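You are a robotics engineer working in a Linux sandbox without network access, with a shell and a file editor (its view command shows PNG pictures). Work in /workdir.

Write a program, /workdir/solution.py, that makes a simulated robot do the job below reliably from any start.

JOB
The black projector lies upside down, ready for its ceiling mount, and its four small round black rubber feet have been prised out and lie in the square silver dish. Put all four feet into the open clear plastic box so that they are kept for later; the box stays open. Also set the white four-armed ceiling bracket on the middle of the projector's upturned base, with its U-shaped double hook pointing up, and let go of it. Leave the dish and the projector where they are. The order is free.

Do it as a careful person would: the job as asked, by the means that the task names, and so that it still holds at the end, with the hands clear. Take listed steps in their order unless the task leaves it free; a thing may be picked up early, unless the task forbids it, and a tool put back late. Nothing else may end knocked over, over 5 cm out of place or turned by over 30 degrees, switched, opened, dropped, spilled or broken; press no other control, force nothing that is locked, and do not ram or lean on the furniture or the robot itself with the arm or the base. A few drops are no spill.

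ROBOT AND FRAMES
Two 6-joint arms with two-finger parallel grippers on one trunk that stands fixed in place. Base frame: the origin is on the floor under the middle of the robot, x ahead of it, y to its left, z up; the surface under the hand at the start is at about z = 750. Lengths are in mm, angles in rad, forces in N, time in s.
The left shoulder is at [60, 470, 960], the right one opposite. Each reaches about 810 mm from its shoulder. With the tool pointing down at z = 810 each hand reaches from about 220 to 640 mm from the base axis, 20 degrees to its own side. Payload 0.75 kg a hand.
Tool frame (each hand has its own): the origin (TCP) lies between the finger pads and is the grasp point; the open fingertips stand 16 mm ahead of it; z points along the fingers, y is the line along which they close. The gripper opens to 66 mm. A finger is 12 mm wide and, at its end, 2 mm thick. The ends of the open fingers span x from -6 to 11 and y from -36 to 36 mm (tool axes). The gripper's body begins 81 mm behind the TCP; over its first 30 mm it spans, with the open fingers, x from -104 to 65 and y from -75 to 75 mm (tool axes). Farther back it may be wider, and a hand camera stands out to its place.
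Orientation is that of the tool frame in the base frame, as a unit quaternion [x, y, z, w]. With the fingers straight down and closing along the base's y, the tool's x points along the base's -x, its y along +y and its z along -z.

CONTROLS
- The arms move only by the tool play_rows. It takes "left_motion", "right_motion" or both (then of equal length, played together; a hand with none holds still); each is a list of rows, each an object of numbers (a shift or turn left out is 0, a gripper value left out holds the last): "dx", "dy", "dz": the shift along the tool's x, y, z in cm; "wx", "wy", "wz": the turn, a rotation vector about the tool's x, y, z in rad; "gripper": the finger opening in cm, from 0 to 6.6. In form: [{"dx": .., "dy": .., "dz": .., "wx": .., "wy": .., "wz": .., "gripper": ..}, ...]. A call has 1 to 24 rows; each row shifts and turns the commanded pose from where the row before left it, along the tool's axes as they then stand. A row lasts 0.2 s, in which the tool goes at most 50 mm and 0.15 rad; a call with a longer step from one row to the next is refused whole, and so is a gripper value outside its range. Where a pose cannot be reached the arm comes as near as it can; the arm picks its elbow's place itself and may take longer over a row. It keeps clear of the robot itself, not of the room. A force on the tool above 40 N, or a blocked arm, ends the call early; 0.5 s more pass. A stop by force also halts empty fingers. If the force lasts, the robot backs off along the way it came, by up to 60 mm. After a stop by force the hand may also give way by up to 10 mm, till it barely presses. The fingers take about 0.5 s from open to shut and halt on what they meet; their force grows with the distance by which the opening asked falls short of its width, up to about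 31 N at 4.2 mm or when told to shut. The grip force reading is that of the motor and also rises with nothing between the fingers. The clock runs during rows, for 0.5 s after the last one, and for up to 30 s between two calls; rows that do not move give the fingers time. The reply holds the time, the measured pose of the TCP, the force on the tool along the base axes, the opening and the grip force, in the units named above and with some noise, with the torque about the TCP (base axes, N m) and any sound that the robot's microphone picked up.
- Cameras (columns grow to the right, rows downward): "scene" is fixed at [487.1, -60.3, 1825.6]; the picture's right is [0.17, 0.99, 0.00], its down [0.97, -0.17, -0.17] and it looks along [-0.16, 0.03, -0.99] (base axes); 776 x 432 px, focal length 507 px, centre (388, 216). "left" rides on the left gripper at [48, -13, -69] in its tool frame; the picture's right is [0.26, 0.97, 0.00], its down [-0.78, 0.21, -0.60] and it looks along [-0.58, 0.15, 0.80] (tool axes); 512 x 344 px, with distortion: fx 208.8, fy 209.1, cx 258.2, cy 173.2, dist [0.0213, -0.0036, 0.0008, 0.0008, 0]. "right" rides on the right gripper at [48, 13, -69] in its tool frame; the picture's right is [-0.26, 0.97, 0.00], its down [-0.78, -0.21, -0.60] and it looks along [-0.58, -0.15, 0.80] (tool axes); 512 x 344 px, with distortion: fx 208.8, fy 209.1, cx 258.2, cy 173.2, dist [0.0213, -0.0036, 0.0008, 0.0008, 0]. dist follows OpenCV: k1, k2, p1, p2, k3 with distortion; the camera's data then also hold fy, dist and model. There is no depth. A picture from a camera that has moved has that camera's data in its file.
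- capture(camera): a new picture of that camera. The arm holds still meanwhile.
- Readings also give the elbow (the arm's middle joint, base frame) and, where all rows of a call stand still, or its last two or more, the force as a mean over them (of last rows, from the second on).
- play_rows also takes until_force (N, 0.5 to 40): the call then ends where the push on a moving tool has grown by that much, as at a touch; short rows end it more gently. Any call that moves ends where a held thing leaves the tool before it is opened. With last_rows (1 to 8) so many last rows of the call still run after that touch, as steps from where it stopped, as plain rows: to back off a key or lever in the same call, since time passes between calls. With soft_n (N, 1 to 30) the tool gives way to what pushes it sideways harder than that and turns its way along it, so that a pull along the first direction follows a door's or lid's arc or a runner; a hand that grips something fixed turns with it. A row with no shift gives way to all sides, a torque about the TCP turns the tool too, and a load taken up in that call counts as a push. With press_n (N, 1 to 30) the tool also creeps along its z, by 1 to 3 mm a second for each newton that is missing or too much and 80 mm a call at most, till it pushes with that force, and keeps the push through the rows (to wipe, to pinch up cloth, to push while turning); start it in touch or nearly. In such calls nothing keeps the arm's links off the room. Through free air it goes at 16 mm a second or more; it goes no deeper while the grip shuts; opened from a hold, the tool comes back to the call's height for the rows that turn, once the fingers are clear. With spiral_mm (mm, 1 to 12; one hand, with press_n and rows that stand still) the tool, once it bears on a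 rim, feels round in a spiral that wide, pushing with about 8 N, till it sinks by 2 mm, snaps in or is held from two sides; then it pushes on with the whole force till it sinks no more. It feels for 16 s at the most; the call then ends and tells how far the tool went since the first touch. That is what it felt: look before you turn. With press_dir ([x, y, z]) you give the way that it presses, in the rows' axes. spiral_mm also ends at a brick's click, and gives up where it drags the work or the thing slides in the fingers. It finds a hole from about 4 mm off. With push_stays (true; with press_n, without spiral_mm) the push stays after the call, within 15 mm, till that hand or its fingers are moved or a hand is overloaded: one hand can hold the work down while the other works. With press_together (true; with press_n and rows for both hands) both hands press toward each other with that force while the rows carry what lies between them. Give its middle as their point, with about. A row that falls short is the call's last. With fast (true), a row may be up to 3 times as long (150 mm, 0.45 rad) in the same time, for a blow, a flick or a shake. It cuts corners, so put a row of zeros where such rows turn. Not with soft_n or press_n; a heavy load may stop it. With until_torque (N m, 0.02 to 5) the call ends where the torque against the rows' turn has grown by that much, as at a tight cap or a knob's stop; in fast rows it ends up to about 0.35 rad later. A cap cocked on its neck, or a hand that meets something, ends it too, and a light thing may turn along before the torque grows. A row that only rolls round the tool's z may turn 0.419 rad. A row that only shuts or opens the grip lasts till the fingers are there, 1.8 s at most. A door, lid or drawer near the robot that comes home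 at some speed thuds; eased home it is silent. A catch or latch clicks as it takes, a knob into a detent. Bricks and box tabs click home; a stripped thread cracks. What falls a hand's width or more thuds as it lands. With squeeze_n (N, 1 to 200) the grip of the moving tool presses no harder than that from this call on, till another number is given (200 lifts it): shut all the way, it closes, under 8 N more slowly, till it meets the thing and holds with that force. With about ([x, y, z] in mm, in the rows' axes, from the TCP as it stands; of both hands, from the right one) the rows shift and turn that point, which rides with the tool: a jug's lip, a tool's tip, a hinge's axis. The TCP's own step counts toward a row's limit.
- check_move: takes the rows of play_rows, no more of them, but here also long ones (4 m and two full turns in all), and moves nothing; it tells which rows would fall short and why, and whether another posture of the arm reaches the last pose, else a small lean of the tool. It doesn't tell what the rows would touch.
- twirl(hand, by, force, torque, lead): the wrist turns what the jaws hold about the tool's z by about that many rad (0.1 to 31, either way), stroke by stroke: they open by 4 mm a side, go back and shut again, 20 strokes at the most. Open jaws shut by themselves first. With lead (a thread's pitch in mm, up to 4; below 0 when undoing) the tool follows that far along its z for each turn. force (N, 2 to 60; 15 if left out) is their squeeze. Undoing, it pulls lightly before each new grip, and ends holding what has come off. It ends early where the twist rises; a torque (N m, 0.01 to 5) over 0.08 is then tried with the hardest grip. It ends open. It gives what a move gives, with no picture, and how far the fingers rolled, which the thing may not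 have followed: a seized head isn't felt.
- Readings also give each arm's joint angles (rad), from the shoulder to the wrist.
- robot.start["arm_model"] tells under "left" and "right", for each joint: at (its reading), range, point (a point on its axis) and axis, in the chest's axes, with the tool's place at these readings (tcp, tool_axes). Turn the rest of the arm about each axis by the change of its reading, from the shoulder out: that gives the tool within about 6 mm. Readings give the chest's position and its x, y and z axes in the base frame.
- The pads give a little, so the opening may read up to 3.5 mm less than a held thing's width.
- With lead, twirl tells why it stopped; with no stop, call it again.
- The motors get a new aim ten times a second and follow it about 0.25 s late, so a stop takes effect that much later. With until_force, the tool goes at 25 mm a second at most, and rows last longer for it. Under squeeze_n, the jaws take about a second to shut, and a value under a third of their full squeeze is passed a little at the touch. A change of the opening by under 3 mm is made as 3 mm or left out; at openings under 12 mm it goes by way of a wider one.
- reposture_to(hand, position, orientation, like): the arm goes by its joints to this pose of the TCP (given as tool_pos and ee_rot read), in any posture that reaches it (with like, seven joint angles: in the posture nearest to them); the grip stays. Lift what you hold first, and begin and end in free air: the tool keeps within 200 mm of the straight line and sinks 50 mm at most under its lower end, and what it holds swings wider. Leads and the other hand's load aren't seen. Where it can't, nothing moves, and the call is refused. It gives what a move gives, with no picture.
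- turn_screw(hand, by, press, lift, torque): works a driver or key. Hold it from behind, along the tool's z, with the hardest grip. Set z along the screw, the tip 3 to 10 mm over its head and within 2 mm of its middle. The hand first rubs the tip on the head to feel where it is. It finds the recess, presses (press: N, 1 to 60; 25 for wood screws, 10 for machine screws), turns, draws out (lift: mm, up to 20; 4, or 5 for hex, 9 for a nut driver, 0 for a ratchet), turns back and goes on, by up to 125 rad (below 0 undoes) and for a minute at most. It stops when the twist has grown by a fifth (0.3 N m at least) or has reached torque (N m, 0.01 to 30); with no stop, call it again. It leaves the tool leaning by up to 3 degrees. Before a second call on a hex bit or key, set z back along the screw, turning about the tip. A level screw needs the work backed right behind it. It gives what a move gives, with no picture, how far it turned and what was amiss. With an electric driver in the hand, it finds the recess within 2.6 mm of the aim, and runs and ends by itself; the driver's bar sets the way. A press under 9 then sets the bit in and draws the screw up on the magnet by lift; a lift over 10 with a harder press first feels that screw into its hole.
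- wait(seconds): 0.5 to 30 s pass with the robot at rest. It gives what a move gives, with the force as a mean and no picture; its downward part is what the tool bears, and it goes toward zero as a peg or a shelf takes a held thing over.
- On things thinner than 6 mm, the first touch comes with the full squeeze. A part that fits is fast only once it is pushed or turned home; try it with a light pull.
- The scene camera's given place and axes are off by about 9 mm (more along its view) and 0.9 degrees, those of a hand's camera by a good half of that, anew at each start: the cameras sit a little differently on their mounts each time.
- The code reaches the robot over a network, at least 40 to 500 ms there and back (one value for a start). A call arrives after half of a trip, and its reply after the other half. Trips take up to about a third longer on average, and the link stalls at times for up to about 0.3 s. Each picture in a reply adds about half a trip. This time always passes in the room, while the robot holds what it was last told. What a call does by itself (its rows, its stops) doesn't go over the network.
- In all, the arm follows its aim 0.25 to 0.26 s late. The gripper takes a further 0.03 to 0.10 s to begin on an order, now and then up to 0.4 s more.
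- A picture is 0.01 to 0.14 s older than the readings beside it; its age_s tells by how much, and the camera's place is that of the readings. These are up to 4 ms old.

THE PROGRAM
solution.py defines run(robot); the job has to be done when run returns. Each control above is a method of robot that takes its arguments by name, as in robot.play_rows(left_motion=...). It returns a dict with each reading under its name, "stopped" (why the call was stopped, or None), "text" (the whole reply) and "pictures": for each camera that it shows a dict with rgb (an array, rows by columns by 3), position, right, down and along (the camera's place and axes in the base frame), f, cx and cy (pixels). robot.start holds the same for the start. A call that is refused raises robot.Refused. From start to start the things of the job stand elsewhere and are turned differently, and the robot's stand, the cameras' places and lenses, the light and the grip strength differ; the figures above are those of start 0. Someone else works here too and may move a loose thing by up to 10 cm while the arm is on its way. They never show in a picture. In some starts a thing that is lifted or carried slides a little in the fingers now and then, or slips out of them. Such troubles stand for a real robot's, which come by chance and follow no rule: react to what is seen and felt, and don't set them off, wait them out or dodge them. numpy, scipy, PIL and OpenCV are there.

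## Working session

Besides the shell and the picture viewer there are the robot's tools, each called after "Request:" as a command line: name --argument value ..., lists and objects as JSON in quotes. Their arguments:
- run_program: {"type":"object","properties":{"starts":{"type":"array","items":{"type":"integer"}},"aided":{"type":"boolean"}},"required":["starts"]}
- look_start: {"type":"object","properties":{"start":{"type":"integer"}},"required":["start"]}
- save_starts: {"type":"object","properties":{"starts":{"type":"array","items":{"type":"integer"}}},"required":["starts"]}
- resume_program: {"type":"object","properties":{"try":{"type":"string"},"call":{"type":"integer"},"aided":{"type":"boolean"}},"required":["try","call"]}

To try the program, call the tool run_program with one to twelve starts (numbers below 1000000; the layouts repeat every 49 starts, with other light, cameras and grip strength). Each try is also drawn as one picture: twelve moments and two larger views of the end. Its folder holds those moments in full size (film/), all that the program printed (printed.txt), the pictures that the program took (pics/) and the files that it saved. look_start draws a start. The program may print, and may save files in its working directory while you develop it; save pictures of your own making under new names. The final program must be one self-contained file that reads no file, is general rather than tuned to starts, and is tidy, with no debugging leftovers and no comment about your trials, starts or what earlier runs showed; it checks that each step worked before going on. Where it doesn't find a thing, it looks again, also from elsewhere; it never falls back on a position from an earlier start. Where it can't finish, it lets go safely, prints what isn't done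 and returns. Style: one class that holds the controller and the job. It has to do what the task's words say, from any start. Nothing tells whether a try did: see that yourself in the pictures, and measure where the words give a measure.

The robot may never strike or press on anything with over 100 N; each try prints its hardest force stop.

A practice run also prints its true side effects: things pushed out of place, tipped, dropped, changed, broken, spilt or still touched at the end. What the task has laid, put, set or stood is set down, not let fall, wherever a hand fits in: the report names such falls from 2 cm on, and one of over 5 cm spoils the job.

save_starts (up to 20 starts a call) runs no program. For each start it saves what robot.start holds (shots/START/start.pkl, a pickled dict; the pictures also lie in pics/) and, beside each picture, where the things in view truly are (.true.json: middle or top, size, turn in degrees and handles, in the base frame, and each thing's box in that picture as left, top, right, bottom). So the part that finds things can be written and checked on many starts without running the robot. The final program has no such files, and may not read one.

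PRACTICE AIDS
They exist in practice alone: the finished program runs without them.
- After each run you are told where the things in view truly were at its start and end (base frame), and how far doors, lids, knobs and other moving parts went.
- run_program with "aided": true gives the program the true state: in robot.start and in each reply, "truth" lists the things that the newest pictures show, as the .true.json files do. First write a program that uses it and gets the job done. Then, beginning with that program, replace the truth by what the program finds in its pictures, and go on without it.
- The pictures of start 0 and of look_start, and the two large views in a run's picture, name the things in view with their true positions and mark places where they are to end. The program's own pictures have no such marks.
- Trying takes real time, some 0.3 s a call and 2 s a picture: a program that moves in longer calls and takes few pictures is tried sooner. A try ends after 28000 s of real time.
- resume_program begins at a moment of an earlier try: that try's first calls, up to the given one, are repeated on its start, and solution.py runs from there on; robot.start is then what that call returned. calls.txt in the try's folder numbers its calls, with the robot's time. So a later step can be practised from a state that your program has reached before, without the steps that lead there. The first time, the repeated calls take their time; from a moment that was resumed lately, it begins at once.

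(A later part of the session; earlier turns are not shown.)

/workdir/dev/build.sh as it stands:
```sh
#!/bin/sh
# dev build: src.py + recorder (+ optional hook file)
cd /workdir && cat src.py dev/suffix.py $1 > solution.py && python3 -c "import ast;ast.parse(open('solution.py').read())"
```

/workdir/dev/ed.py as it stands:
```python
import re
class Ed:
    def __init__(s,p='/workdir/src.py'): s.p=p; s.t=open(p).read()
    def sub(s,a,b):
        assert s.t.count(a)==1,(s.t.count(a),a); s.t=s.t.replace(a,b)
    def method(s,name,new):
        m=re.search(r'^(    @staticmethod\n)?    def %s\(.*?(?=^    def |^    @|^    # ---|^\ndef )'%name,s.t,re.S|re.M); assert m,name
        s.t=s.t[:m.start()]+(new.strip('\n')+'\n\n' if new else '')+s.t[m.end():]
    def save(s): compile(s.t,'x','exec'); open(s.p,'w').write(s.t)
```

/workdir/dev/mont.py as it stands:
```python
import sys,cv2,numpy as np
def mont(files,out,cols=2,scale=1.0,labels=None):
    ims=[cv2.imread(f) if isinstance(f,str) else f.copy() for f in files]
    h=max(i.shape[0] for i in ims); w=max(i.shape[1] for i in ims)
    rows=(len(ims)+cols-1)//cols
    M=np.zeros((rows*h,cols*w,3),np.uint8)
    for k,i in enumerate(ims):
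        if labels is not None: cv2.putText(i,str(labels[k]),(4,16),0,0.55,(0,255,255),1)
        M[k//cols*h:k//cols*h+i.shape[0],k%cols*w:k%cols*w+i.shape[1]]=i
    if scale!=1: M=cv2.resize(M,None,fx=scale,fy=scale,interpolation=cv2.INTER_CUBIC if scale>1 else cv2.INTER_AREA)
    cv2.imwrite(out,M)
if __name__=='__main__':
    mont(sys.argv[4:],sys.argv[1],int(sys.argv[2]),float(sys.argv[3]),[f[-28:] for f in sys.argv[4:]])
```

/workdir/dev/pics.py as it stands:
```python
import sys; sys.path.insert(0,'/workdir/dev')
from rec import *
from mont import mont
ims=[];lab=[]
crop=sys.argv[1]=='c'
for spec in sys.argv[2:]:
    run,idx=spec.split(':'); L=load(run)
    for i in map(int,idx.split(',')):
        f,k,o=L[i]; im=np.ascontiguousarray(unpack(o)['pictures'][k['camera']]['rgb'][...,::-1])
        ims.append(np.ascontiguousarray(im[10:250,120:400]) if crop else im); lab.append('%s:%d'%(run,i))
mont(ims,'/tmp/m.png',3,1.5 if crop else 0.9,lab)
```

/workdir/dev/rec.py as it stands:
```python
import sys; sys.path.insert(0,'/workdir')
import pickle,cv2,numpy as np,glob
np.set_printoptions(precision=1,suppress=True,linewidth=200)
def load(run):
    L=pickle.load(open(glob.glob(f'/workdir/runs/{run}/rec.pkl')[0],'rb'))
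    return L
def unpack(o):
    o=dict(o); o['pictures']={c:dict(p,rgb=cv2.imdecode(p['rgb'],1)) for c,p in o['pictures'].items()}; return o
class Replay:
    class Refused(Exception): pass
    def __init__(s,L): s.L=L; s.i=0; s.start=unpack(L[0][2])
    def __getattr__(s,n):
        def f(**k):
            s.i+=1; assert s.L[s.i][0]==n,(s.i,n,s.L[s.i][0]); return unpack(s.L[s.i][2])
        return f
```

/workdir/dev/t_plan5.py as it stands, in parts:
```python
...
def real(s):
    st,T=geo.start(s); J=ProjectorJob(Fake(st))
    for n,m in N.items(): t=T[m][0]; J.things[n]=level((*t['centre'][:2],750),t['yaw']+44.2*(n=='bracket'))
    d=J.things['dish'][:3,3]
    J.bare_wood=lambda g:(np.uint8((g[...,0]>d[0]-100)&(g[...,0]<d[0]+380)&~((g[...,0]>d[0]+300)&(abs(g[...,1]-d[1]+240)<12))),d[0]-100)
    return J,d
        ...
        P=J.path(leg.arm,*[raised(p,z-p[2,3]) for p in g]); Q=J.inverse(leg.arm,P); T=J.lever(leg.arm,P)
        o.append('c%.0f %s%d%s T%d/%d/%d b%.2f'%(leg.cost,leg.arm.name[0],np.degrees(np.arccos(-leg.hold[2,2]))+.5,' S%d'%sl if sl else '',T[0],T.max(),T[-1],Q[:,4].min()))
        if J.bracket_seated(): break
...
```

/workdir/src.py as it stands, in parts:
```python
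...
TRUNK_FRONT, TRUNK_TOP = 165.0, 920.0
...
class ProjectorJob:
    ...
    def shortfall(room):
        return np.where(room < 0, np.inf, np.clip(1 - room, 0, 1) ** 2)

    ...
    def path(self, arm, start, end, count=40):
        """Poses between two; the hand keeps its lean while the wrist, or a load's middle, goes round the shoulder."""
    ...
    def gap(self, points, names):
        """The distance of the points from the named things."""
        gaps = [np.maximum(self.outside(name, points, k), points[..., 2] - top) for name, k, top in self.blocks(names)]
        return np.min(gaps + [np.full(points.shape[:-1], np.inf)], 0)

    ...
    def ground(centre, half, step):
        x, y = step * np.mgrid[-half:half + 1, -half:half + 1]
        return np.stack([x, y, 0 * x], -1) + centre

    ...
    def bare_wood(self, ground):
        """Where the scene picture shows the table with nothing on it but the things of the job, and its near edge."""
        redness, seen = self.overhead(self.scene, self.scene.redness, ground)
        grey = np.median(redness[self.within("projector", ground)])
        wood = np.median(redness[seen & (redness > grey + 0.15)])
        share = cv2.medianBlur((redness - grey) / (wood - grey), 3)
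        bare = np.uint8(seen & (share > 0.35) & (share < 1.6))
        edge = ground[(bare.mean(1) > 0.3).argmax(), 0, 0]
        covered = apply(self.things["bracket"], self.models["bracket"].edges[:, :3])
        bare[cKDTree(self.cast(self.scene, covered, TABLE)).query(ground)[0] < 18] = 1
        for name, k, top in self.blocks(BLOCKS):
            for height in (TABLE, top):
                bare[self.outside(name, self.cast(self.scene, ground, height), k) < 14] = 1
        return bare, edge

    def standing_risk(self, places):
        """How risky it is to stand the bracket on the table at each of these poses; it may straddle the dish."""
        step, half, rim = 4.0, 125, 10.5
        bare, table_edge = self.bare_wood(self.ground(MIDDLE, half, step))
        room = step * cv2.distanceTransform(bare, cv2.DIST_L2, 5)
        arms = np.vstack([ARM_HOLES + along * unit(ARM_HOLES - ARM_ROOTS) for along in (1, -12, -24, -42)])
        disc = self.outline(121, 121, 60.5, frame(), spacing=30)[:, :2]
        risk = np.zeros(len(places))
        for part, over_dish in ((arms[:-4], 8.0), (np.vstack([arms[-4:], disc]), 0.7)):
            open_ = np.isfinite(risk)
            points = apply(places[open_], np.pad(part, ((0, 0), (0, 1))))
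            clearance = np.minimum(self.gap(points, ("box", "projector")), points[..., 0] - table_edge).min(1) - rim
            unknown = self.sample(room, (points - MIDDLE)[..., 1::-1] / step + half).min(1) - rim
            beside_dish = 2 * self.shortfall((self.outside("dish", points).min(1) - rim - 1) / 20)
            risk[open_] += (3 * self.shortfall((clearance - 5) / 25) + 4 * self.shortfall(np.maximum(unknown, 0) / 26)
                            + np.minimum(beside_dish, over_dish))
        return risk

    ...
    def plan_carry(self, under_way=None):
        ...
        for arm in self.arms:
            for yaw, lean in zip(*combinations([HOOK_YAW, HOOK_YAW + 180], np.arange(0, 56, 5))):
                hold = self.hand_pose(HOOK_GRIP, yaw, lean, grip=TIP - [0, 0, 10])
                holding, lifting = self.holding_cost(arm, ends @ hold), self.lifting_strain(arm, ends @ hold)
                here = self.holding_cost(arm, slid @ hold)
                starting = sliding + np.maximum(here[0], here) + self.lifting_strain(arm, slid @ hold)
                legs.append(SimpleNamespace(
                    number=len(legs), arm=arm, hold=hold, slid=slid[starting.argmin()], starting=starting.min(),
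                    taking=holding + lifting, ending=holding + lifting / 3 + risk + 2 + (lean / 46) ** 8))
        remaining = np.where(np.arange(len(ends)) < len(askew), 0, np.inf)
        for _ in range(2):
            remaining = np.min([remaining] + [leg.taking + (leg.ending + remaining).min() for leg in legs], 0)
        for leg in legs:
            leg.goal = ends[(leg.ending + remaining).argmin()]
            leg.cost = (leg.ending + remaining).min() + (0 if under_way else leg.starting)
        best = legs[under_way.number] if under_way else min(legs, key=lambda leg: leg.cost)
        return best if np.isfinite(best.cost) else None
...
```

View /tmp/m.png

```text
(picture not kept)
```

```bash
cd /workdir; export OMP_NUM_THREADS=1; I=$(python - <<'E'
import sys; sys.path.insert(0,'dev')
from rec import *
L=load('035_start111'); print(','.join(str(i) for i,x in enumerate(L) if x[0]=='capture' and (i>97 and x[1]['camera']!='scene')))
E
); echo $I; rm /tmp/m.png; python dev/pics.py c 035_start111:$I
```

```text
98,122,140
```

View /tmp/m.png

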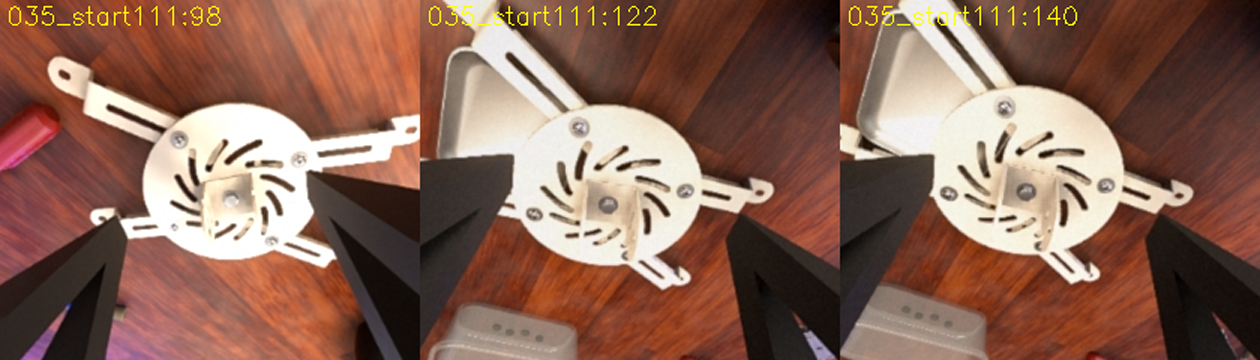

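```bash
cd /workdir && export OMP_NUM_THREADS=1; python - <<'E'
import sys; sys.path.insert(0,'dev')
from ed import Ed
e=Ed()
e.sub('''        edge = ground[(bare.mean(1) > 0.3).argmax(), 0, 0]
''','''        edge = (bare.mean(1) > 0.3).argmax()
        bare[:edge + 2] = 1
''')
e.sub("        return bare, edge\n","        return bare, ground[edge, 0, 0]\n")
e.sub('''            clearance = np.minimum(self.gap(points, ("box", "projector")), points[..., 0] - table_edge).min(1) - rim
''','''            clearance = np.minimum(self.gap(points, ("box", "projector")) - rim - 5,
                                   points[..., 0] - max(table_edge, TRUNK_FRONT + 30)).min(1)
''')
e.sub("(3 * self.shortfall((clearance - 5) / 25)","(3 * self.shortfall(clearance / 25)")
e.sub("taking=holding + lifting, ending","taking=1.3 * (holding + lifting), ending")
e.save()
E
sed -i 's/np.uint8((g\[...,0\]>d\[0\]-100)&/np.uint8(/' dev/t_plan3.py dev/t_plan4.py dev/t_plan5.py
sed -i "s/Q\[:,4\].min()))/Q[:,4].min())+('' if B[2,3]>800 else ' (%d,%d,%d) d%d'%(*B[:2,3],yaw_of(B),J.outside('dish',apply(B,J.models['bracket'].edges[J.models['bracket'].edges[:,2]<10,:3])).min())))/" dev/t_plan5.py
(python dev/t_plan5.py r 0 35 > /tmp/a.txt & python dev/t_plan5.py g 0 35 > /tmp/b.txt; wait); grep -E "^[0-9]+ c(1|2)[0-9]" /tmp/a.txt; echo; grep -E "NONE|b0\.[0-2]|[rl]5[05]|T1(09|1)" /tmp/a.txt /tmp/b.txt
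```

```text
7 c11 r20 T1014/1014/957 b0.86 (357,-74,168) d35 | c4 l40 T1042/1042/974 b0.71
11 c12 r40 S50 T1009/1031/1031 b0.76 (420,-11,-5) d28 | c5 l25 T1047/1047/863 b0.97
13 c10 r40 S50 T1006/1056/1056 b0.73 (420,7,-5) d28 | c2 l30 T1006/1006/797 b0.90
14 c14 r35 S60 T997/998/998 b0.77 (420,-47,0) d31 | c6 l35 T1071/1071/867 b0.83
17 c15 r30 T1036/1036/923 b0.86 (366,-47,-5) d37 | c6 l25 T1045/1045/828 b1.05
24 c10 r35 S60 T997/1049/1049 b0.77 (420,-2,-5) d28 | c3 l30 T1020/1020/881 b0.80
27 c10 r30 S30 T1039/1039/1019 b0.82 (384,-2,0) d21 | c2 l20 T1005/1005/773 b1.03
31 c12 r35 S39 T994/999/999 b0.82 (420,-38,-5) d28 | c5 l35 T1061/1061/1014 b0.76

/tmp/b.txt:13 NONE
```

```bash
cd /workdir && sh dev/build.sh; cp src.py dev/src_v7.py
```

```text
(no output)
```

Request:
run_program --starts '[154,158,111,161,164,171,178,156]' --aided true

```text
start 154: the program ran to its end; ended at 328 s after 151 calls; force stops 0; side effects: none; picture: runs/036_start154/film.png
truly, at the start (base frame, mm): food box middle [363.0, -330.0, 780.0], turned -28.0 degrees; rubber foot middle [348.0, -82.0, 756.0], turned -90.0 degrees; rubber foot middle [348.0, -118.0, 756.0], turned -90.0 degrees; ceiling bracket middle [560.0, -200.0, 775.0], turned -90.0 degrees; projector middle [511.0, 183.0, 810.0], turned -37.0 degrees; screw dish middle [330.0, -100.0, 756.0], turned -90.0 degrees; tilt foot middle [466.0, 97.0, 857.0], turned -37.0 degrees; lens cap middle [482.0, 9.0, 822.0], turned -37.0 degrees; focus ring middle [488.0, 17.0, 822.0], turned to 20.0 degrees (shut 0.0, open 120.0); fourth bracket arm middle [576.0, -283.0, 767.0], slid to 0.0 (shut -48.0, open 22.0); dust filter middle [417.0, 292.0, 817.0], turned -37.0 degrees; first arm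 pivot middle [502.0, -197.0, 774.0], turned to 0.0 degrees (shut -60.0, open 40.0); bracket yoke middle [560.0, -199.0, 792.0], turned to 0.0 degrees (shut 0.0, open 360.0); first bracket arm middle [481.0, -185.0, 767.0], slid to 0.0 (shut -46.0, open 24.0); second bracket arm middle [544.0, -117.0, 767.0], slid to -0.0 (shut -48.0, open 22.0); third bracket arm middle [629.0, -209.0, 767.0], slid to -0.0 (shut -34.0, open 36.0)
truly, at the end (base frame, mm): food box middle [363.0, -330.0, 780.0], turned -28.0 degrees; rubber foot middle [387.0, -349.0, 757.0], turned -82.0 degrees; rubber foot middle [340.0, -319.0, 756.0], turned -79.0 degrees; ceiling bracket middle [518.0, 190.0, 893.0], turned 100.0 degrees; projector middle [511.0, 183.0, 810.0], turned -37.0 degrees; screw dish middle [333.0, -94.0, 756.0], turned -89.0 degrees; lid middle [380.0, -650.0, 763.0], turned -90.0 degrees; dust filter middle [417.0, 292.0, 817.0], turned -37.0 degrees; fourth bracket arm middle [489.0, 269.0, 891.0], slid to -0.0 (shut -48.0, open 22.0)
truly, parts that move: focus ring turns from 0 (shut) to 120 (open) degrees: 20 at the start, 20 to 20 on the way, 20 at the end; fourth bracket arm slides from -48 (shut) to 22 (open) mm: 0 at the start, 0 to 0 on the way, -0 at the end; first arm pivot turns from -60 (shut) to 40 (open) degrees: 0 at the start, -0.2 to 1.3 on the way, 1.3 at the end; bracket yoke turns from 0 (shut) to 360 (open) degrees: 0 at the start, 0 to 0.8 on the way, 0.7 at the end; first bracket arm slides from -46 (shut) to 24 (open) mm: 0 at the start, -0.1 to 0 on the way, -0.1 at the end; second bracket arm slides from -48 (shut) to 22 (open) mm: -0 at the start, -0 to -0 on the way, -0 at the end; third bracket arm slides from -34 (shut) to 36 (open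) mm: -0 at the start, -0 to 0.1 on the way, 0.1 at the end; second arm pivot turns from -60 (shut) to 40 (open) degrees: 0 at the start, -0.2 to 0 on the way, -0.2 at the end
calls 152 seated True cpu 15 feet 4

start 158: the program ran to its end; ended at 303 s after 140 calls; force stops 0; side effects: none; picture: runs/036_start158/film.png
truly, at the start (base frame, mm): rubber foot middle [362.0, -32.0, 756.0], turned -90.0 degrees; food box middle [405.0, -279.0, 780.0], turned -141.0 degrees; rubber foot middle [362.0, -68.0, 756.0], turned -90.0 degrees; rubber foot middle [398.0, -32.0, 756.0], turned -90.0 degrees; rubber foot middle [398.0, -68.0, 756.0], turned -90.0 degrees; ceiling bracket middle [610.0, -150.0, 775.0], turned -90.0 degrees; projector middle [485.0, 276.0, 810.0], turned -62.0 degrees; screw dish middle [380.0, -50.0, 756.0], turned -90.0 degrees; lens cap middle [386.0, 131.0, 822.0], turned -62.0 degrees; focus ring middle [394.0, 136.0, 822.0], turned to 20.0 degrees (shut 0.0, open 120.0); tilt foot middle [407.0, 217.0, 857.0], turned -62.0 degrees; first bracket arm middle [531.0, -135.0, 767.0], slid to 0.0 (shut -46.0, open 24.0); bracket yoke middle [610.0, -149.0, 792.0], turned to 0.0 degrees (shut 0.0, open 360.0); fourth arm pivot middle [613.0, -210.0, 774.0], turned to -0.0 degrees (shut -60.0, open 40.0); fourth bracket arm middle [626.0, -233.0, 767.0], slid to 0.0 (shut -48.0, open 22.0); dust filter middle [445.0, 415.0, 817.0], turned -62.0 degrees
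truly, at the end (base frame, mm): food box middle [405.0, -279.0, 780.0], turned -141.0 degrees; ceiling bracket middle [493.0, 280.0, 889.0], turned 74.0 degrees; projector middle [485.0, 276.0, 810.0], turned -62.0 degrees; screw dish middle [382.0, -48.0, 756.0], turned -89.0 degrees; lid middle [430.0, -600.0, 763.0], turned -90.0 degrees; dust filter middle [445.0, 415.0, 817.0], turned -62.0 degrees; third bracket arm middle [429.0, 307.0, 884.0], slid to -0.1 (shut -34.0, open 36.0); fourth bracket arm middle [500.0, 364.0, 878.0], slid to -0.0 (shut -48.0, open 22.0); third arm pivot middle [438.0, 299.0, 891.0], turned to -1.2 degrees (shut -60.0, open 40.0); fourth arm pivot middle [506.0, 339.0, 885.0], turned to 0.3 degrees (shut -60.0, open 40.0); bracket yoke middle [493.0, 280.0, 906.0], turned to -1.2 degrees (shut 0.0, open 360.0)
truly, parts that move: focus ring turns from 0 (shut) to 120 (open) degrees: 20 at the start, 20 to 20 on the way, 20 at the end; first bracket arm slides from -46 (shut) to 24 (open) mm: 0 at the start, 0 to 0 on the way, 0 at the end; bracket yoke turns from 0 (shut) to 360 (open) degrees: 0 at the start, -1.2 to 0.1 on the way, -1.2 at the end; fourth arm pivot turns from -60 (shut) to 40 (open) degrees: -0 at the start, -0 to 0.8 on the way, 0.3 at the end; fourth bracket arm slides from -48 (shut) to 22 (open) mm: 0 at the start, 0 to 0 on the way, -0 at the end; second bracket arm slides from -48 (shut) to 22 (open) mm: -0 at the start, -0 to -0 on the way, 0 at the end; first arm pivot turns from -60 (shut) to 40 (open) degrees: 0 at the start, -1.5 to 0 on the way, -0.9 at the end; third arm pivot turns from -60 (shut) to 40 (open) degrees: -0 at the start, -1.2 to 0.1 on the way, -1.2 at the end
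calls 141 seated True cpu 18 feet 4

start 111: the program ran to its end; ended at 319 s after 147 calls; force stops 0; side effects: none; picture: runs/036_start111/film.png
truly, at the start (base frame, mm): rubber foot middle [362.0, -32.0, 756.0], turned -90.0 degrees; food box middle [442.0, -295.0, 780.0], turned 179.0 degrees; rubber foot middle [362.0, -68.0, 756.0], turned -90.0 degrees; rubber foot middle [398.0, -32.0, 756.0], turned -90.0 degrees; rubber foot middle [398.0, -68.0, 756.0], turned -90.0 degrees; ceiling bracket middle [610.0, -150.0, 775.0], turned -90.0 degrees; projector middle [474.0, 257.0, 810.0], turned -7.0 degrees; screw dish middle [380.0, -50.0, 756.0], turned -90.0 degrees; tilt foot middle [477.0, 160.0, 857.0], turned -7.0 degrees; dust filter middle [337.0, 304.0, 817.0], turned -7.0 degrees; lens cap middle [535.0, 92.0, 822.0], turned -7.0 degrees; focus ring middle [536.0, 102.0, 822.0], turned to 20.0 degrees (shut 0.0, open 120.0); first bracket arm middle [531.0, -135.0, 767.0], slid to 0.0 (shut -46.0, open 24.0); first arm pivot middle [552.0, -147.0, 774.0], turned to 0.0 degrees (shut -60.0, open 40.0); bracket yoke middle [610.0, -150.0, 792.0], turned to 0.0 degrees (shut 0.0, open 360.0); fourth arm pivot middle [613.0, -211.0, 774.0], turned to -0.0 degrees (shut -60.0, open 40.0)
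truly, at the end (base frame, mm): rubber foot middle [436.0, -306.0, 757.0], turned -74.0 degrees; food box middle [442.0, -295.0, 780.0], turned 179.0 degrees; rubber foot middle [455.0, -294.0, 757.0], turned -54.0 degrees; rubber foot middle [467.0, -303.0, 757.0], turned -52.0 degrees; rubber foot middle [419.0, -296.0, 757.0], turned -50.0 degrees; ceiling bracket middle [478.0, 264.0, 889.0], turned -53.0 degrees; projector middle [474.0, 257.0, 810.0], turned -7.0 degrees; screw dish middle [382.0, -48.0, 756.0], turned -90.0 degrees; lid middle [430.0, -600.0, 763.0], turned -90.0 degrees; second bracket arm middle [415.0, 320.0, 878.0], slid to 0.1 (shut -48.0, open 22.0); second arm pivot middle [439.0, 311.0, 885.0], turned to 0.2 degrees (shut -60.0, open 40.0); dust filter middle [337.0, 304.0, 817.0], turned -7.0 degrees; bracket yoke middle [478.0, 266.0, 906.0], turned to 2.7 degrees (shut 0.0, open 360.0); first bracket arm middle [406.0, 228.0, 884.0], slid to 0.0 (shut -46.0, open 24.0); third arm pivot middle [526.0, 297.0, 885.0], turned to -0.2 degrees (shut -60.0, open 40.0); first arm pivot middle [430.0, 232.0, 891.0], turned to -0.6 degrees (shut -60.0, open 40.0)
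truly, parts that move: focus ring turns from 0 (shut) to 120 (open) degrees: 20 at the start, 20 to 20 on the way, 20 at the end; first bracket arm slides from -46 (shut) to 24 (open) mm: 0 at the start, 0 to 0 on the way, 0 at the end; first arm pivot turns from -60 (shut) to 40 (open) degrees: 0 at the start, -0.6 to 0.4 on the way, -0.6 at the end; bracket yoke turns from 0 (shut) to 360 (open) degrees: 0 at the start, -0.2 to 2.7 on the way, 2.7 at the end; fourth arm pivot turns from -60 (shut) to 40 (open) degrees: -0 at the start, -0.2 to 1.1 on the way, 1.1 at the end; second bracket arm slides from -48 (shut) to 22 (open) mm: -0 at the start, -0 to 0.1 on the way, 0.1 at the end; second arm pivot turns from -60 (shut) to 40 (open) degrees: 0 at the start, -0.1 to 0.2 on the way, 0.2 at the end; fourth bracket arm slides from -48 (shut) to 22 (open) mm: 0 at the start, -0.1 to 0 on the way, -0.1 at the end
calls 148 seated True cpu 18 feet 4

start 161: the program ran to its end; ended at 276 s after 145 calls; force stops 0; side effects: none; picture: runs/036_start161/film.png
truly, at the start (base frame, mm): rubber foot middle [362.0, -32.0, 756.0], turned -90.0 degrees; food box middle [393.0, -367.0, 780.0], turned 111.0 degrees; rubber foot middle [362.0, -68.0, 756.0], turned -90.0 degrees; rubber foot middle [398.0, -32.0, 756.0], turned -90.0 degrees; rubber foot middle [398.0, -68.0, 756.0], turned -90.0 degrees; ceiling bracket middle [610.0, -150.0, 775.0], turned -90.0 degrees; projector middle [472.0, 264.0, 810.0], turned -47.0 degrees; screw dish middle [380.0, -50.0, 756.0], turned -90.0 degrees; lens cap middle [413.0, 99.0, 822.0], turned -47.0 degrees; focus ring middle [420.0, 105.0, 822.0], turned to 20.0 degrees (shut 0.0, open 120.0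); tilt foot middle [412.0, 187.0, 857.0], turned -47.0 degrees; first bracket arm middle [531.0, -135.0, 767.0], slid to 0.0 (shut -46.0, open 24.0); first arm pivot middle [552.0, -147.0, 774.0], turned to 0.0 degrees (shut -60.0, open 40.0); second bracket arm middle [594.0, -67.0, 767.0], slid to -0.0 (shut -48.0, open 22.0); fourth arm pivot middle [613.0, -210.0, 774.0], turned to -0.0 degrees (shut -60.0, open 40.0); dust filter middle [398.0, 389.0, 817.0], turned -47.0 degrees
truly, at the end (base frame, mm): rubber foot middle [397.0, -373.0, 757.0], turned -94.0 degrees; food box middle [393.0, -367.0, 780.0], turned 111.0 degrees; rubber foot middle [383.0, -361.0, 757.0], turned -121.0 degrees; rubber foot middle [396.0, -391.0, 757.0], turned -91.0 degrees; rubber foot middle [385.0, -343.0, 757.0], turned -119.0 degrees; ceiling bracket middle [479.0, 272.0, 889.0], turned -91.0 degrees; projector middle [472.0, 264.0, 810.0], turned -47.0 degrees; screw dish middle [384.0, -45.0, 756.0], turned -90.0 degrees; lid middle [430.0, -600.0, 763.0], turned -90.0 degrees; dust filter middle [398.0, 389.0, 817.0], turned -47.0 degrees; second bracket arm middle [464.0, 355.0, 878.0], slid to 0.0 (shut -48.0, open 22.0); second arm pivot middle [477.0, 333.0, 885.0], turned to 0.2 degrees (shut -60.0, open 40.0); first bracket arm middle [400.0, 289.0, 884.0], slid to 0.2 (shut -46.0, open 24.0); first arm pivot middle [421.0, 276.0, 890.0], turned to -2.8 degrees (shut -60.0, open 40.0); bracket yoke middle [480.0, 273.0, 906.0], turned to 2.7 degrees (shut 0.0, open 360.0)
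truly, parts that move: focus ring turns from 0 (shut) to 120 (open) degrees: 20 at the start, 20 to 20 on the way, 20 at the end; first bracket arm slides from -46 (shut) to 24 (open) mm: 0 at the start, 0 to 0.2 on the way, 0.2 at the end; first arm pivot turns from -60 (shut) to 40 (open) degrees: 0 at the start, -2.8 to 0.3 on the way, -2.8 at the end; second bracket arm slides from -48 (shut) to 22 (open) mm: -0 at the start, -0 to -0 on the way, 0 at the end; fourth arm pivot turns from -60 (shut) to 40 (open) degrees: -0 at the start, -0 to 0.2 on the way, 0.1 at the end; second arm pivot turns from -60 (shut) to 40 (open) degrees: 0 at the start, -0.2 to 0.2 on the way, 0.2 at the end; bracket yoke turns from 0 (shut) to 360 (open) degrees: 0 at the start, -0.1 to 2.7 on the way, 2.7 at the end; third arm pivot turns from -60 (shut) to 40 (open) degrees: -0 at the start, -0.2 to 0.7 on the way, 0.7 at the end
calls 146 seated True cpu 18 feet 4

start 164: the program ran to its end; ended at 287 s after 151 calls; force stops 0; side effects: none; picture: runs/036_start164/film.png
truly, at the start (base frame, mm): rubber foot middle [312.0, -32.0, 756.0], turned -90.0 degrees; food box middle [360.0, -176.0, 780.0], turned 5.0 degrees; rubber foot middle [348.0, -32.0, 756.0], turned -90.0 degrees; rubber foot middle [348.0, -68.0, 756.0], turned -90.0 degrees; ceiling bracket middle [560.0, -150.0, 775.0], turned -90.0 degrees; projector middle [438.0, 233.0, 810.0], turned -49.0 degrees; screw dish middle [330.0, -50.0, 756.0], turned -90.0 degrees; tilt foot middle [375.0, 159.0, 857.0], turned -49.0 degrees; lens cap middle [373.0, 70.0, 822.0], turned -49.0 degrees; focus ring middle [380.0, 77.0, 822.0], turned to 20.0 degrees (shut 0.0, open 120.0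); first bracket arm middle [481.0, -135.0, 767.0], slid to 0.0 (shut -46.0, open 24.0); first arm pivot middle [502.0, -147.0, 774.0], turned to 0.0 degrees (shut -60.0, open 40.0); bracket yoke middle [560.0, -150.0, 792.0], turned to 0.0 degrees (shut 0.0, open 360.0); fourth arm pivot middle [563.0, -211.0, 774.0], turned to -0.0 degrees (shut -60.0, open 40.0); fourth bracket arm middle [576.0, -233.0, 767.0], slid to 0.0 (shut -48.0, open 22.0); second bracket arm middle [544.0, -67.0, 767.0], slid to -0.0 (shut -48.0, open 22.0)
truly, at the end (base frame, mm): food box middle [360.0, -176.0, 780.0], turned 5.0 degrees; rubber foot middle [336.0, -183.0, 757.0], turned -12.0 degrees; rubber foot middle [368.0, -177.0, 757.0], turned 2.0 degrees; ceiling bracket middle [446.0, 241.0, 889.0], turned -93.0 degrees; projector middle [438.0, 233.0, 810.0], turned -49.0 degrees; screw dish middle [328.0, -61.0, 756.0], turned -89.0 degrees; lid middle [380.0, -600.0, 763.0], turned -90.0 degrees; dust filter middle [368.0, 360.0, 817.0], turned -49.0 degrees; second bracket arm middle [434.0, 324.0, 878.0], slid to 0.0 (shut -48.0, open 22.0); second arm pivot middle [446.0, 302.0, 885.0], turned to 0.2 degrees (shut -60.0, open 40.0); first bracket arm middle [368.0, 260.0, 884.0], slid to -0.0 (shut -46.0, open 24.0); first arm pivot middle [388.0, 247.0, 890.0], turned to -2.2 degrees (shut -60.0, open 40.0); bracket yoke middle [447.0, 243.0, 906.0], turned to 1.1 degrees (shut 0.0, open 360.0)
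truly, parts that move: focus ring turns from 0 (shut) to 120 (open) degrees: 20 at the start, 20 to 20 on the way, 20 at the end; first bracket arm slides from -46 (shut) to 24 (open) mm: 0 at the start, 0 to 0 on the way, -0 at the end; first arm pivot turns from -60 (shut) to 40 (open) degrees: 0 at the start, -2.2 to 0.7 on the way, -2.2 at the end; bracket yoke turns from 0 (shut) to 360 (open) degrees: 0 at the start, -0.4 to 1.1 on the way, 1.1 at the end; fourth arm pivot turns from -60 (shut) to 40 (open) degrees: -0 at the start, -0.1 to -0 on the way, -0 at the end; fourth bracket arm slides from -48 (shut) to 22 (open) mm: 0 at the start, 0 to 0 on the way, -0 at the end; second bracket arm slides from -48 (shut) to 22 (open) mm: -0 at the start, -0 to -0 on the way, 0 at the end; second arm pivot turns from -60 (shut) to 40 (open) degrees: 0 at the start, 0 to 0.2 on the way, 0.2 at the end
calls 152 seated True cpu 12 feet 4

start 171: the program ran to its end; ended at 310 s after 143 calls; force stops 0; side effects: none; picture: runs/036_start171/film.png
truly, at the start (base frame, mm): rubber foot middle [362.0, -32.0, 756.0], turned -90.0 degrees; food box middle [382.0, -281.0, 780.0], turned -32.0 degrees; rubber foot middle [362.0, -68.0, 756.0], turned -90.0 degrees; rubber foot middle [398.0, -32.0, 756.0], turned -90.0 degrees; rubber foot middle [398.0, -68.0, 756.0], turned -90.0 degrees; ceiling bracket middle [610.0, -150.0, 775.0], turned -90.0 degrees; projector middle [517.0, 271.0, 810.0], turned -93.0 degrees; screw dish middle [380.0, -50.0, 756.0], turned -90.0 degrees; lens cap middle [357.0, 198.0, 822.0], turned -93.0 degrees; focus ring middle [367.0, 198.0, 822.0], turned to 20.0 degrees (shut 0.0, open 120.0); tilt foot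 middle [420.0, 261.0, 857.0], turned -93.0 degrees; first bracket arm middle [531.0, -135.0, 767.0], slid to 0.0 (shut -46.0, open 24.0); bracket yoke middle [610.0, -149.0, 792.0], turned to 0.0 degrees (shut 0.0, open 360.0); fourth arm pivot middle [613.0, -210.0, 774.0], turned to -0.0 degrees (shut -60.0, open 40.0); fourth bracket arm middle [626.0, -233.0, 767.0], slid to 0.0 (shut -48.0, open 22.0); second arm pivot middle [607.0, -89.0, 774.0], turned to 0.0 degrees (shut -60.0, open 40.0)
truly, at the end (base frame, mm): food box middle [382.0, -281.0, 780.0], turned -32.0 degrees; ceiling bracket middle [532.0, 271.0, 888.0], turned 43.0 degrees; projector middle [517.0, 271.0, 810.0], turned -93.0 degrees; screw dish middle [394.0, -54.0, 756.0], turned -90.0 degrees; lid middle [430.0, -600.0, 763.0], turned -90.0 degrees; third bracket arm middle [492.0, 327.0, 884.0], slid to -0.1 (shut -34.0, open 36.0); third arm pivot middle [495.0, 316.0, 890.0], turned to -0.3 degrees (shut -60.0, open 40.0); dust filter middle [554.0, 411.0, 817.0], turned -93.0 degrees; tilt foot middle [420.0, 261.0, 857.0], turned -93.0 degrees
truly, parts that move: focus ring turns from 0 (shut) to 120 (open) degrees: 20 at the start, 20 to 20 on the way, 20 at the end; first bracket arm slides from -46 (shut) to 24 (open) mm: 0 at the start, 0 to 0 on the way, 0 at the end; bracket yoke turns from 0 (shut) to 360 (open) degrees: 0 at the start, -0.5 to 0.5 on the way, -0.4 at the end; fourth arm pivot turns from -60 (shut) to 40 (open) degrees: -0 at the start, -0 to 2 on the way, 1.4 at the end; fourth bracket arm slides from -48 (shut) to 22 (open) mm: 0 at the start, 0 to 0 on the way, -0 at the end; second arm pivot turns from -60 (shut) to 40 (open) degrees: 0 at the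 start, -0.4 to 0.4 on the way, 0.3 at the end; second bracket arm slides from -48 (shut) to 22 (open) mm: -0 at the start, -0 to -0 on the way, 0 at the end; first arm pivot turns from -60 (shut) to 40 (open) degrees: 0 at the start, -5.6 to 0 on the way, -4.5 at the end
calls 144 seated True cpu 18 feet 4

start 178: the program ran to its end; ended at 294 s after 145 calls; force stops 0; side effects: none; picture: runs/036_start178/film.png
truly, at the start (base frame, mm): rubber foot middle [362.0, -82.0, 756.0], turned -90.0 degrees; food box middle [368.0, -416.0, 780.0], turned -166.0 degrees; rubber foot middle [362.0, -118.0, 756.0], turned -90.0 degrees; rubber foot middle [398.0, -82.0, 756.0], turned -90.0 degrees; rubber foot middle [398.0, -118.0, 756.0], turned -90.0 degrees; ceiling bracket middle [610.0, -200.0, 775.0], turned -90.0 degrees; projector middle [574.0, 207.0, 810.0], turned -104.0 degrees; screw dish middle [380.0, -100.0, 756.0], turned -90.0 degrees; lens cap middle [404.0, 164.0, 822.0], turned -104.0 degrees; focus ring middle [413.0, 162.0, 822.0], turned to 20.0 degrees (shut 0.0, open 120.0); tilt foot middle [477.0, 214.0, 857.0], turned -104.0 degrees; first bracket arm middle [531.0, -185.0, 767.0], slid to 0.0 (shut -46.0, open 24.0); first arm pivot middle [552.0, -197.0, 774.0], turned to 0.0 degrees (shut -60.0, open 40.0); bracket yoke middle [610.0, -200.0, 792.0], turned to 0.0 degrees (shut 0.0, open 360.0); fourth arm pivot middle [613.0, -261.0, 774.0], turned to -0.0 degrees (shut -60.0, open 40.0); fourth bracket arm middle [626.0, -283.0, 767.0], slid to 0.0 (shut -48.0, open 22.0)
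truly, at the end (base frame, mm): rubber foot middle [372.0, -405.0, 757.0], turned 143.0 degrees; food box middle [368.0, -416.0, 780.0], turned -166.0 degrees; rubber foot middle [359.0, -419.0, 757.0], turned 145.0 degrees; rubber foot middle [390.0, -408.0, 757.0], turned 144.0 degrees; rubber foot middle [342.0, -412.0, 757.0], turned 147.0 degrees; ceiling bracket middle [590.0, 198.0, 893.0], turned 28.0 degrees; projector middle [574.0, 207.0, 810.0], turned -104.0 degrees; screw dish middle [384.0, -94.0, 756.0], turned -90.0 degrees; lid middle [430.0, -650.0, 763.0], turned -90.0 degrees
truly, parts that move: focus ring turns from 0 (shut) to 120 (open) degrees: 20 at the start, 20 to 20 on the way, 20 at the end; first bracket arm slides from -46 (shut) to 24 (open) mm: 0 at the start, 0 to 0 on the way, 0 at the end; first arm pivot turns from -60 (shut) to 40 (open) degrees: 0 at the start, -0.7 to 0.6 on the way, 0.6 at the end; bracket yoke turns from 0 (shut) to 360 (open) degrees: 0 at the start, -0.2 to 0.2 on the way, 0.2 at the end; fourth arm pivot turns from -60 (shut) to 40 (open) degrees: -0 at the start, -0 to 3.6 on the way, 3.4 at the end; fourth bracket arm slides from -48 (shut) to 22 (open) mm: 0 at the start, 0 to 0 on the way, -0 at the end; second bracket arm slides from -48 (shut) to 22 (open) mm: -0 at the start, -0 to -0 on the way, 0 at the end; third bracket arm slides from -34 (shut) to 36 (open) mm: -0 at the start, -0 to -0 on the way, -0 at the end
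calls 146 seated True cpu 18 feet 4

start 156: the program ran to its end; ended at 291 s after 148 calls; force stops 0; side effects: none; picture: runs/036_start156/film.png
truly, at the start (base frame, mm): food box middle [258.0, -309.0, 780.0], turned -111.0 degrees; ceiling bracket middle [510.0, -150.0, 775.0], turned -90.0 degrees; projector middle [409.0, 294.0, 810.0], turned -81.0 degrees; screw dish middle [280.0, -50.0, 756.0], turned -90.0 degrees; focus ring middle [278.0, 190.0, 822.0], turned to 20.0 degrees (shut 0.0, open 120.0); lens cap middle [269.0, 189.0, 822.0], turned -81.0 degrees; tilt foot middle [317.0, 263.0, 857.0], turned -81.0 degrees; second bracket arm middle [494.0, -67.0, 767.0], slid to -0.0 (shut -48.0, open 22.0); second arm pivot middle [507.0, -90.0, 774.0], turned to 0.0 degrees (shut -60.0, open 40.0); first bracket arm middle [431.0, -135.0, 767.0], slid to 0.0 (shut -46.0, open 24.0); first arm pivot middle [452.0, -147.0, 774.0], turned to 0.0 degrees (shut -60.0, open 40.0); bracket yoke middle [510.0, -150.0, 792.0], turned to 0.0 degrees (shut 0.0, open 360.0); third arm pivot middle [568.0, -153.0, 774.0], turned to -0.0 degrees (shut -60.0, open 40.0); fourth arm pivot middle [513.0, -211.0, 774.0], turned to -0.0 degrees (shut -60.0, open 40.0); fourth bracket arm middle [526.0, -233.0, 767.0], slid to 0.0 (shut -48.0, open 22.0); third bracket arm middle [579.0, -159.0, 767.0], slid to -0.0 (shut -34.0, open 36.0)
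truly, at the end (base frame, mm): food box middle [258.0, -309.0, 780.0], turned -111.0 degrees; ceiling bracket middle [421.0, 293.0, 889.0], turned 54.0 degrees; projector middle [409.0, 294.0, 810.0], turned -81.0 degrees; screw dish middle [281.0, -48.0, 756.0], turned -90.0 degrees; lid middle [330.0, -600.0, 763.0], turned -90.0 degrees; dust filter middle [416.0, 439.0, 817.0], turned -81.0 degrees; third bracket arm middle [370.0, 341.0, 884.0], slid to -0.1 (shut -34.0, open 36.0); third arm pivot middle [376.0, 330.0, 890.0], turned to 0.8 degrees (shut -60.0, open 40.0); fourth bracket arm middle [456.0, 369.0, 878.0], slid to -0.0 (shut -48.0, open 22.0); fourth arm pivot middle [454.0, 344.0, 885.0], turned to 0.3 degrees (shut -60.0, open 40.0); bracket yoke middle [421.0, 293.0, 906.0], turned to 0.5 degrees (shut 0.0, open 360.0); tilt foot middle [317.0, 263.0, 857.0], turned -81.0 degrees; second arm pivot middle [387.0, 243.0, 891.0], turned to 1.1 degrees (shut -60.0, open 40.0); video lead plug middle [570.0, -571.0, 755.0], turned 0.0 degrees; first arm pivot middle [465.0, 256.0, 885.0], turned to 1.2 degrees (shut -60.0, open 40.0); second bracket arm middle [384.0, 217.0, 884.0], slid to 0.0 (shut -48.0, open 22.0)
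truly, parts that move: focus ring turns from 0 (shut) to 120 (open) degrees: 20 at the start, 20 to 20 on the way, 20 at the end; second bracket arm slides from -48 (shut) to 22 (open) mm: -0 at the start, -0 to -0 on the way, 0 at the end; second arm pivot turns from -60 (shut) to 40 (open) degrees: 0 at the start, 0 to 1.2 on the way, 1.1 at the end; first bracket arm slides from -46 (shut) to 24 (open) mm: 0 at the start, 0 to 0 on the way, 0 at the end; first arm pivot turns from -60 (shut) to 40 (open) degrees: 0 at the start, 0 to 1.7 on the way, 1.2 at the end; bracket yoke turns from 0 (shut) to 360 (open) degrees: 0 at the start, 0 to 0.6 on the way, 0.5 at the end; third arm pivot turns from -60 (shut) to 40 (open) degrees: -0 at the start, -0.5 to 0.8 on the way, 0.8 at the end; fourth arm pivot turns from -60 (shut) to 40 (open) degrees: -0 at the start, -0.3 to 0.3 on the way, 0.3 at the end
calls 149 seated True cpu 28 feet 4
```

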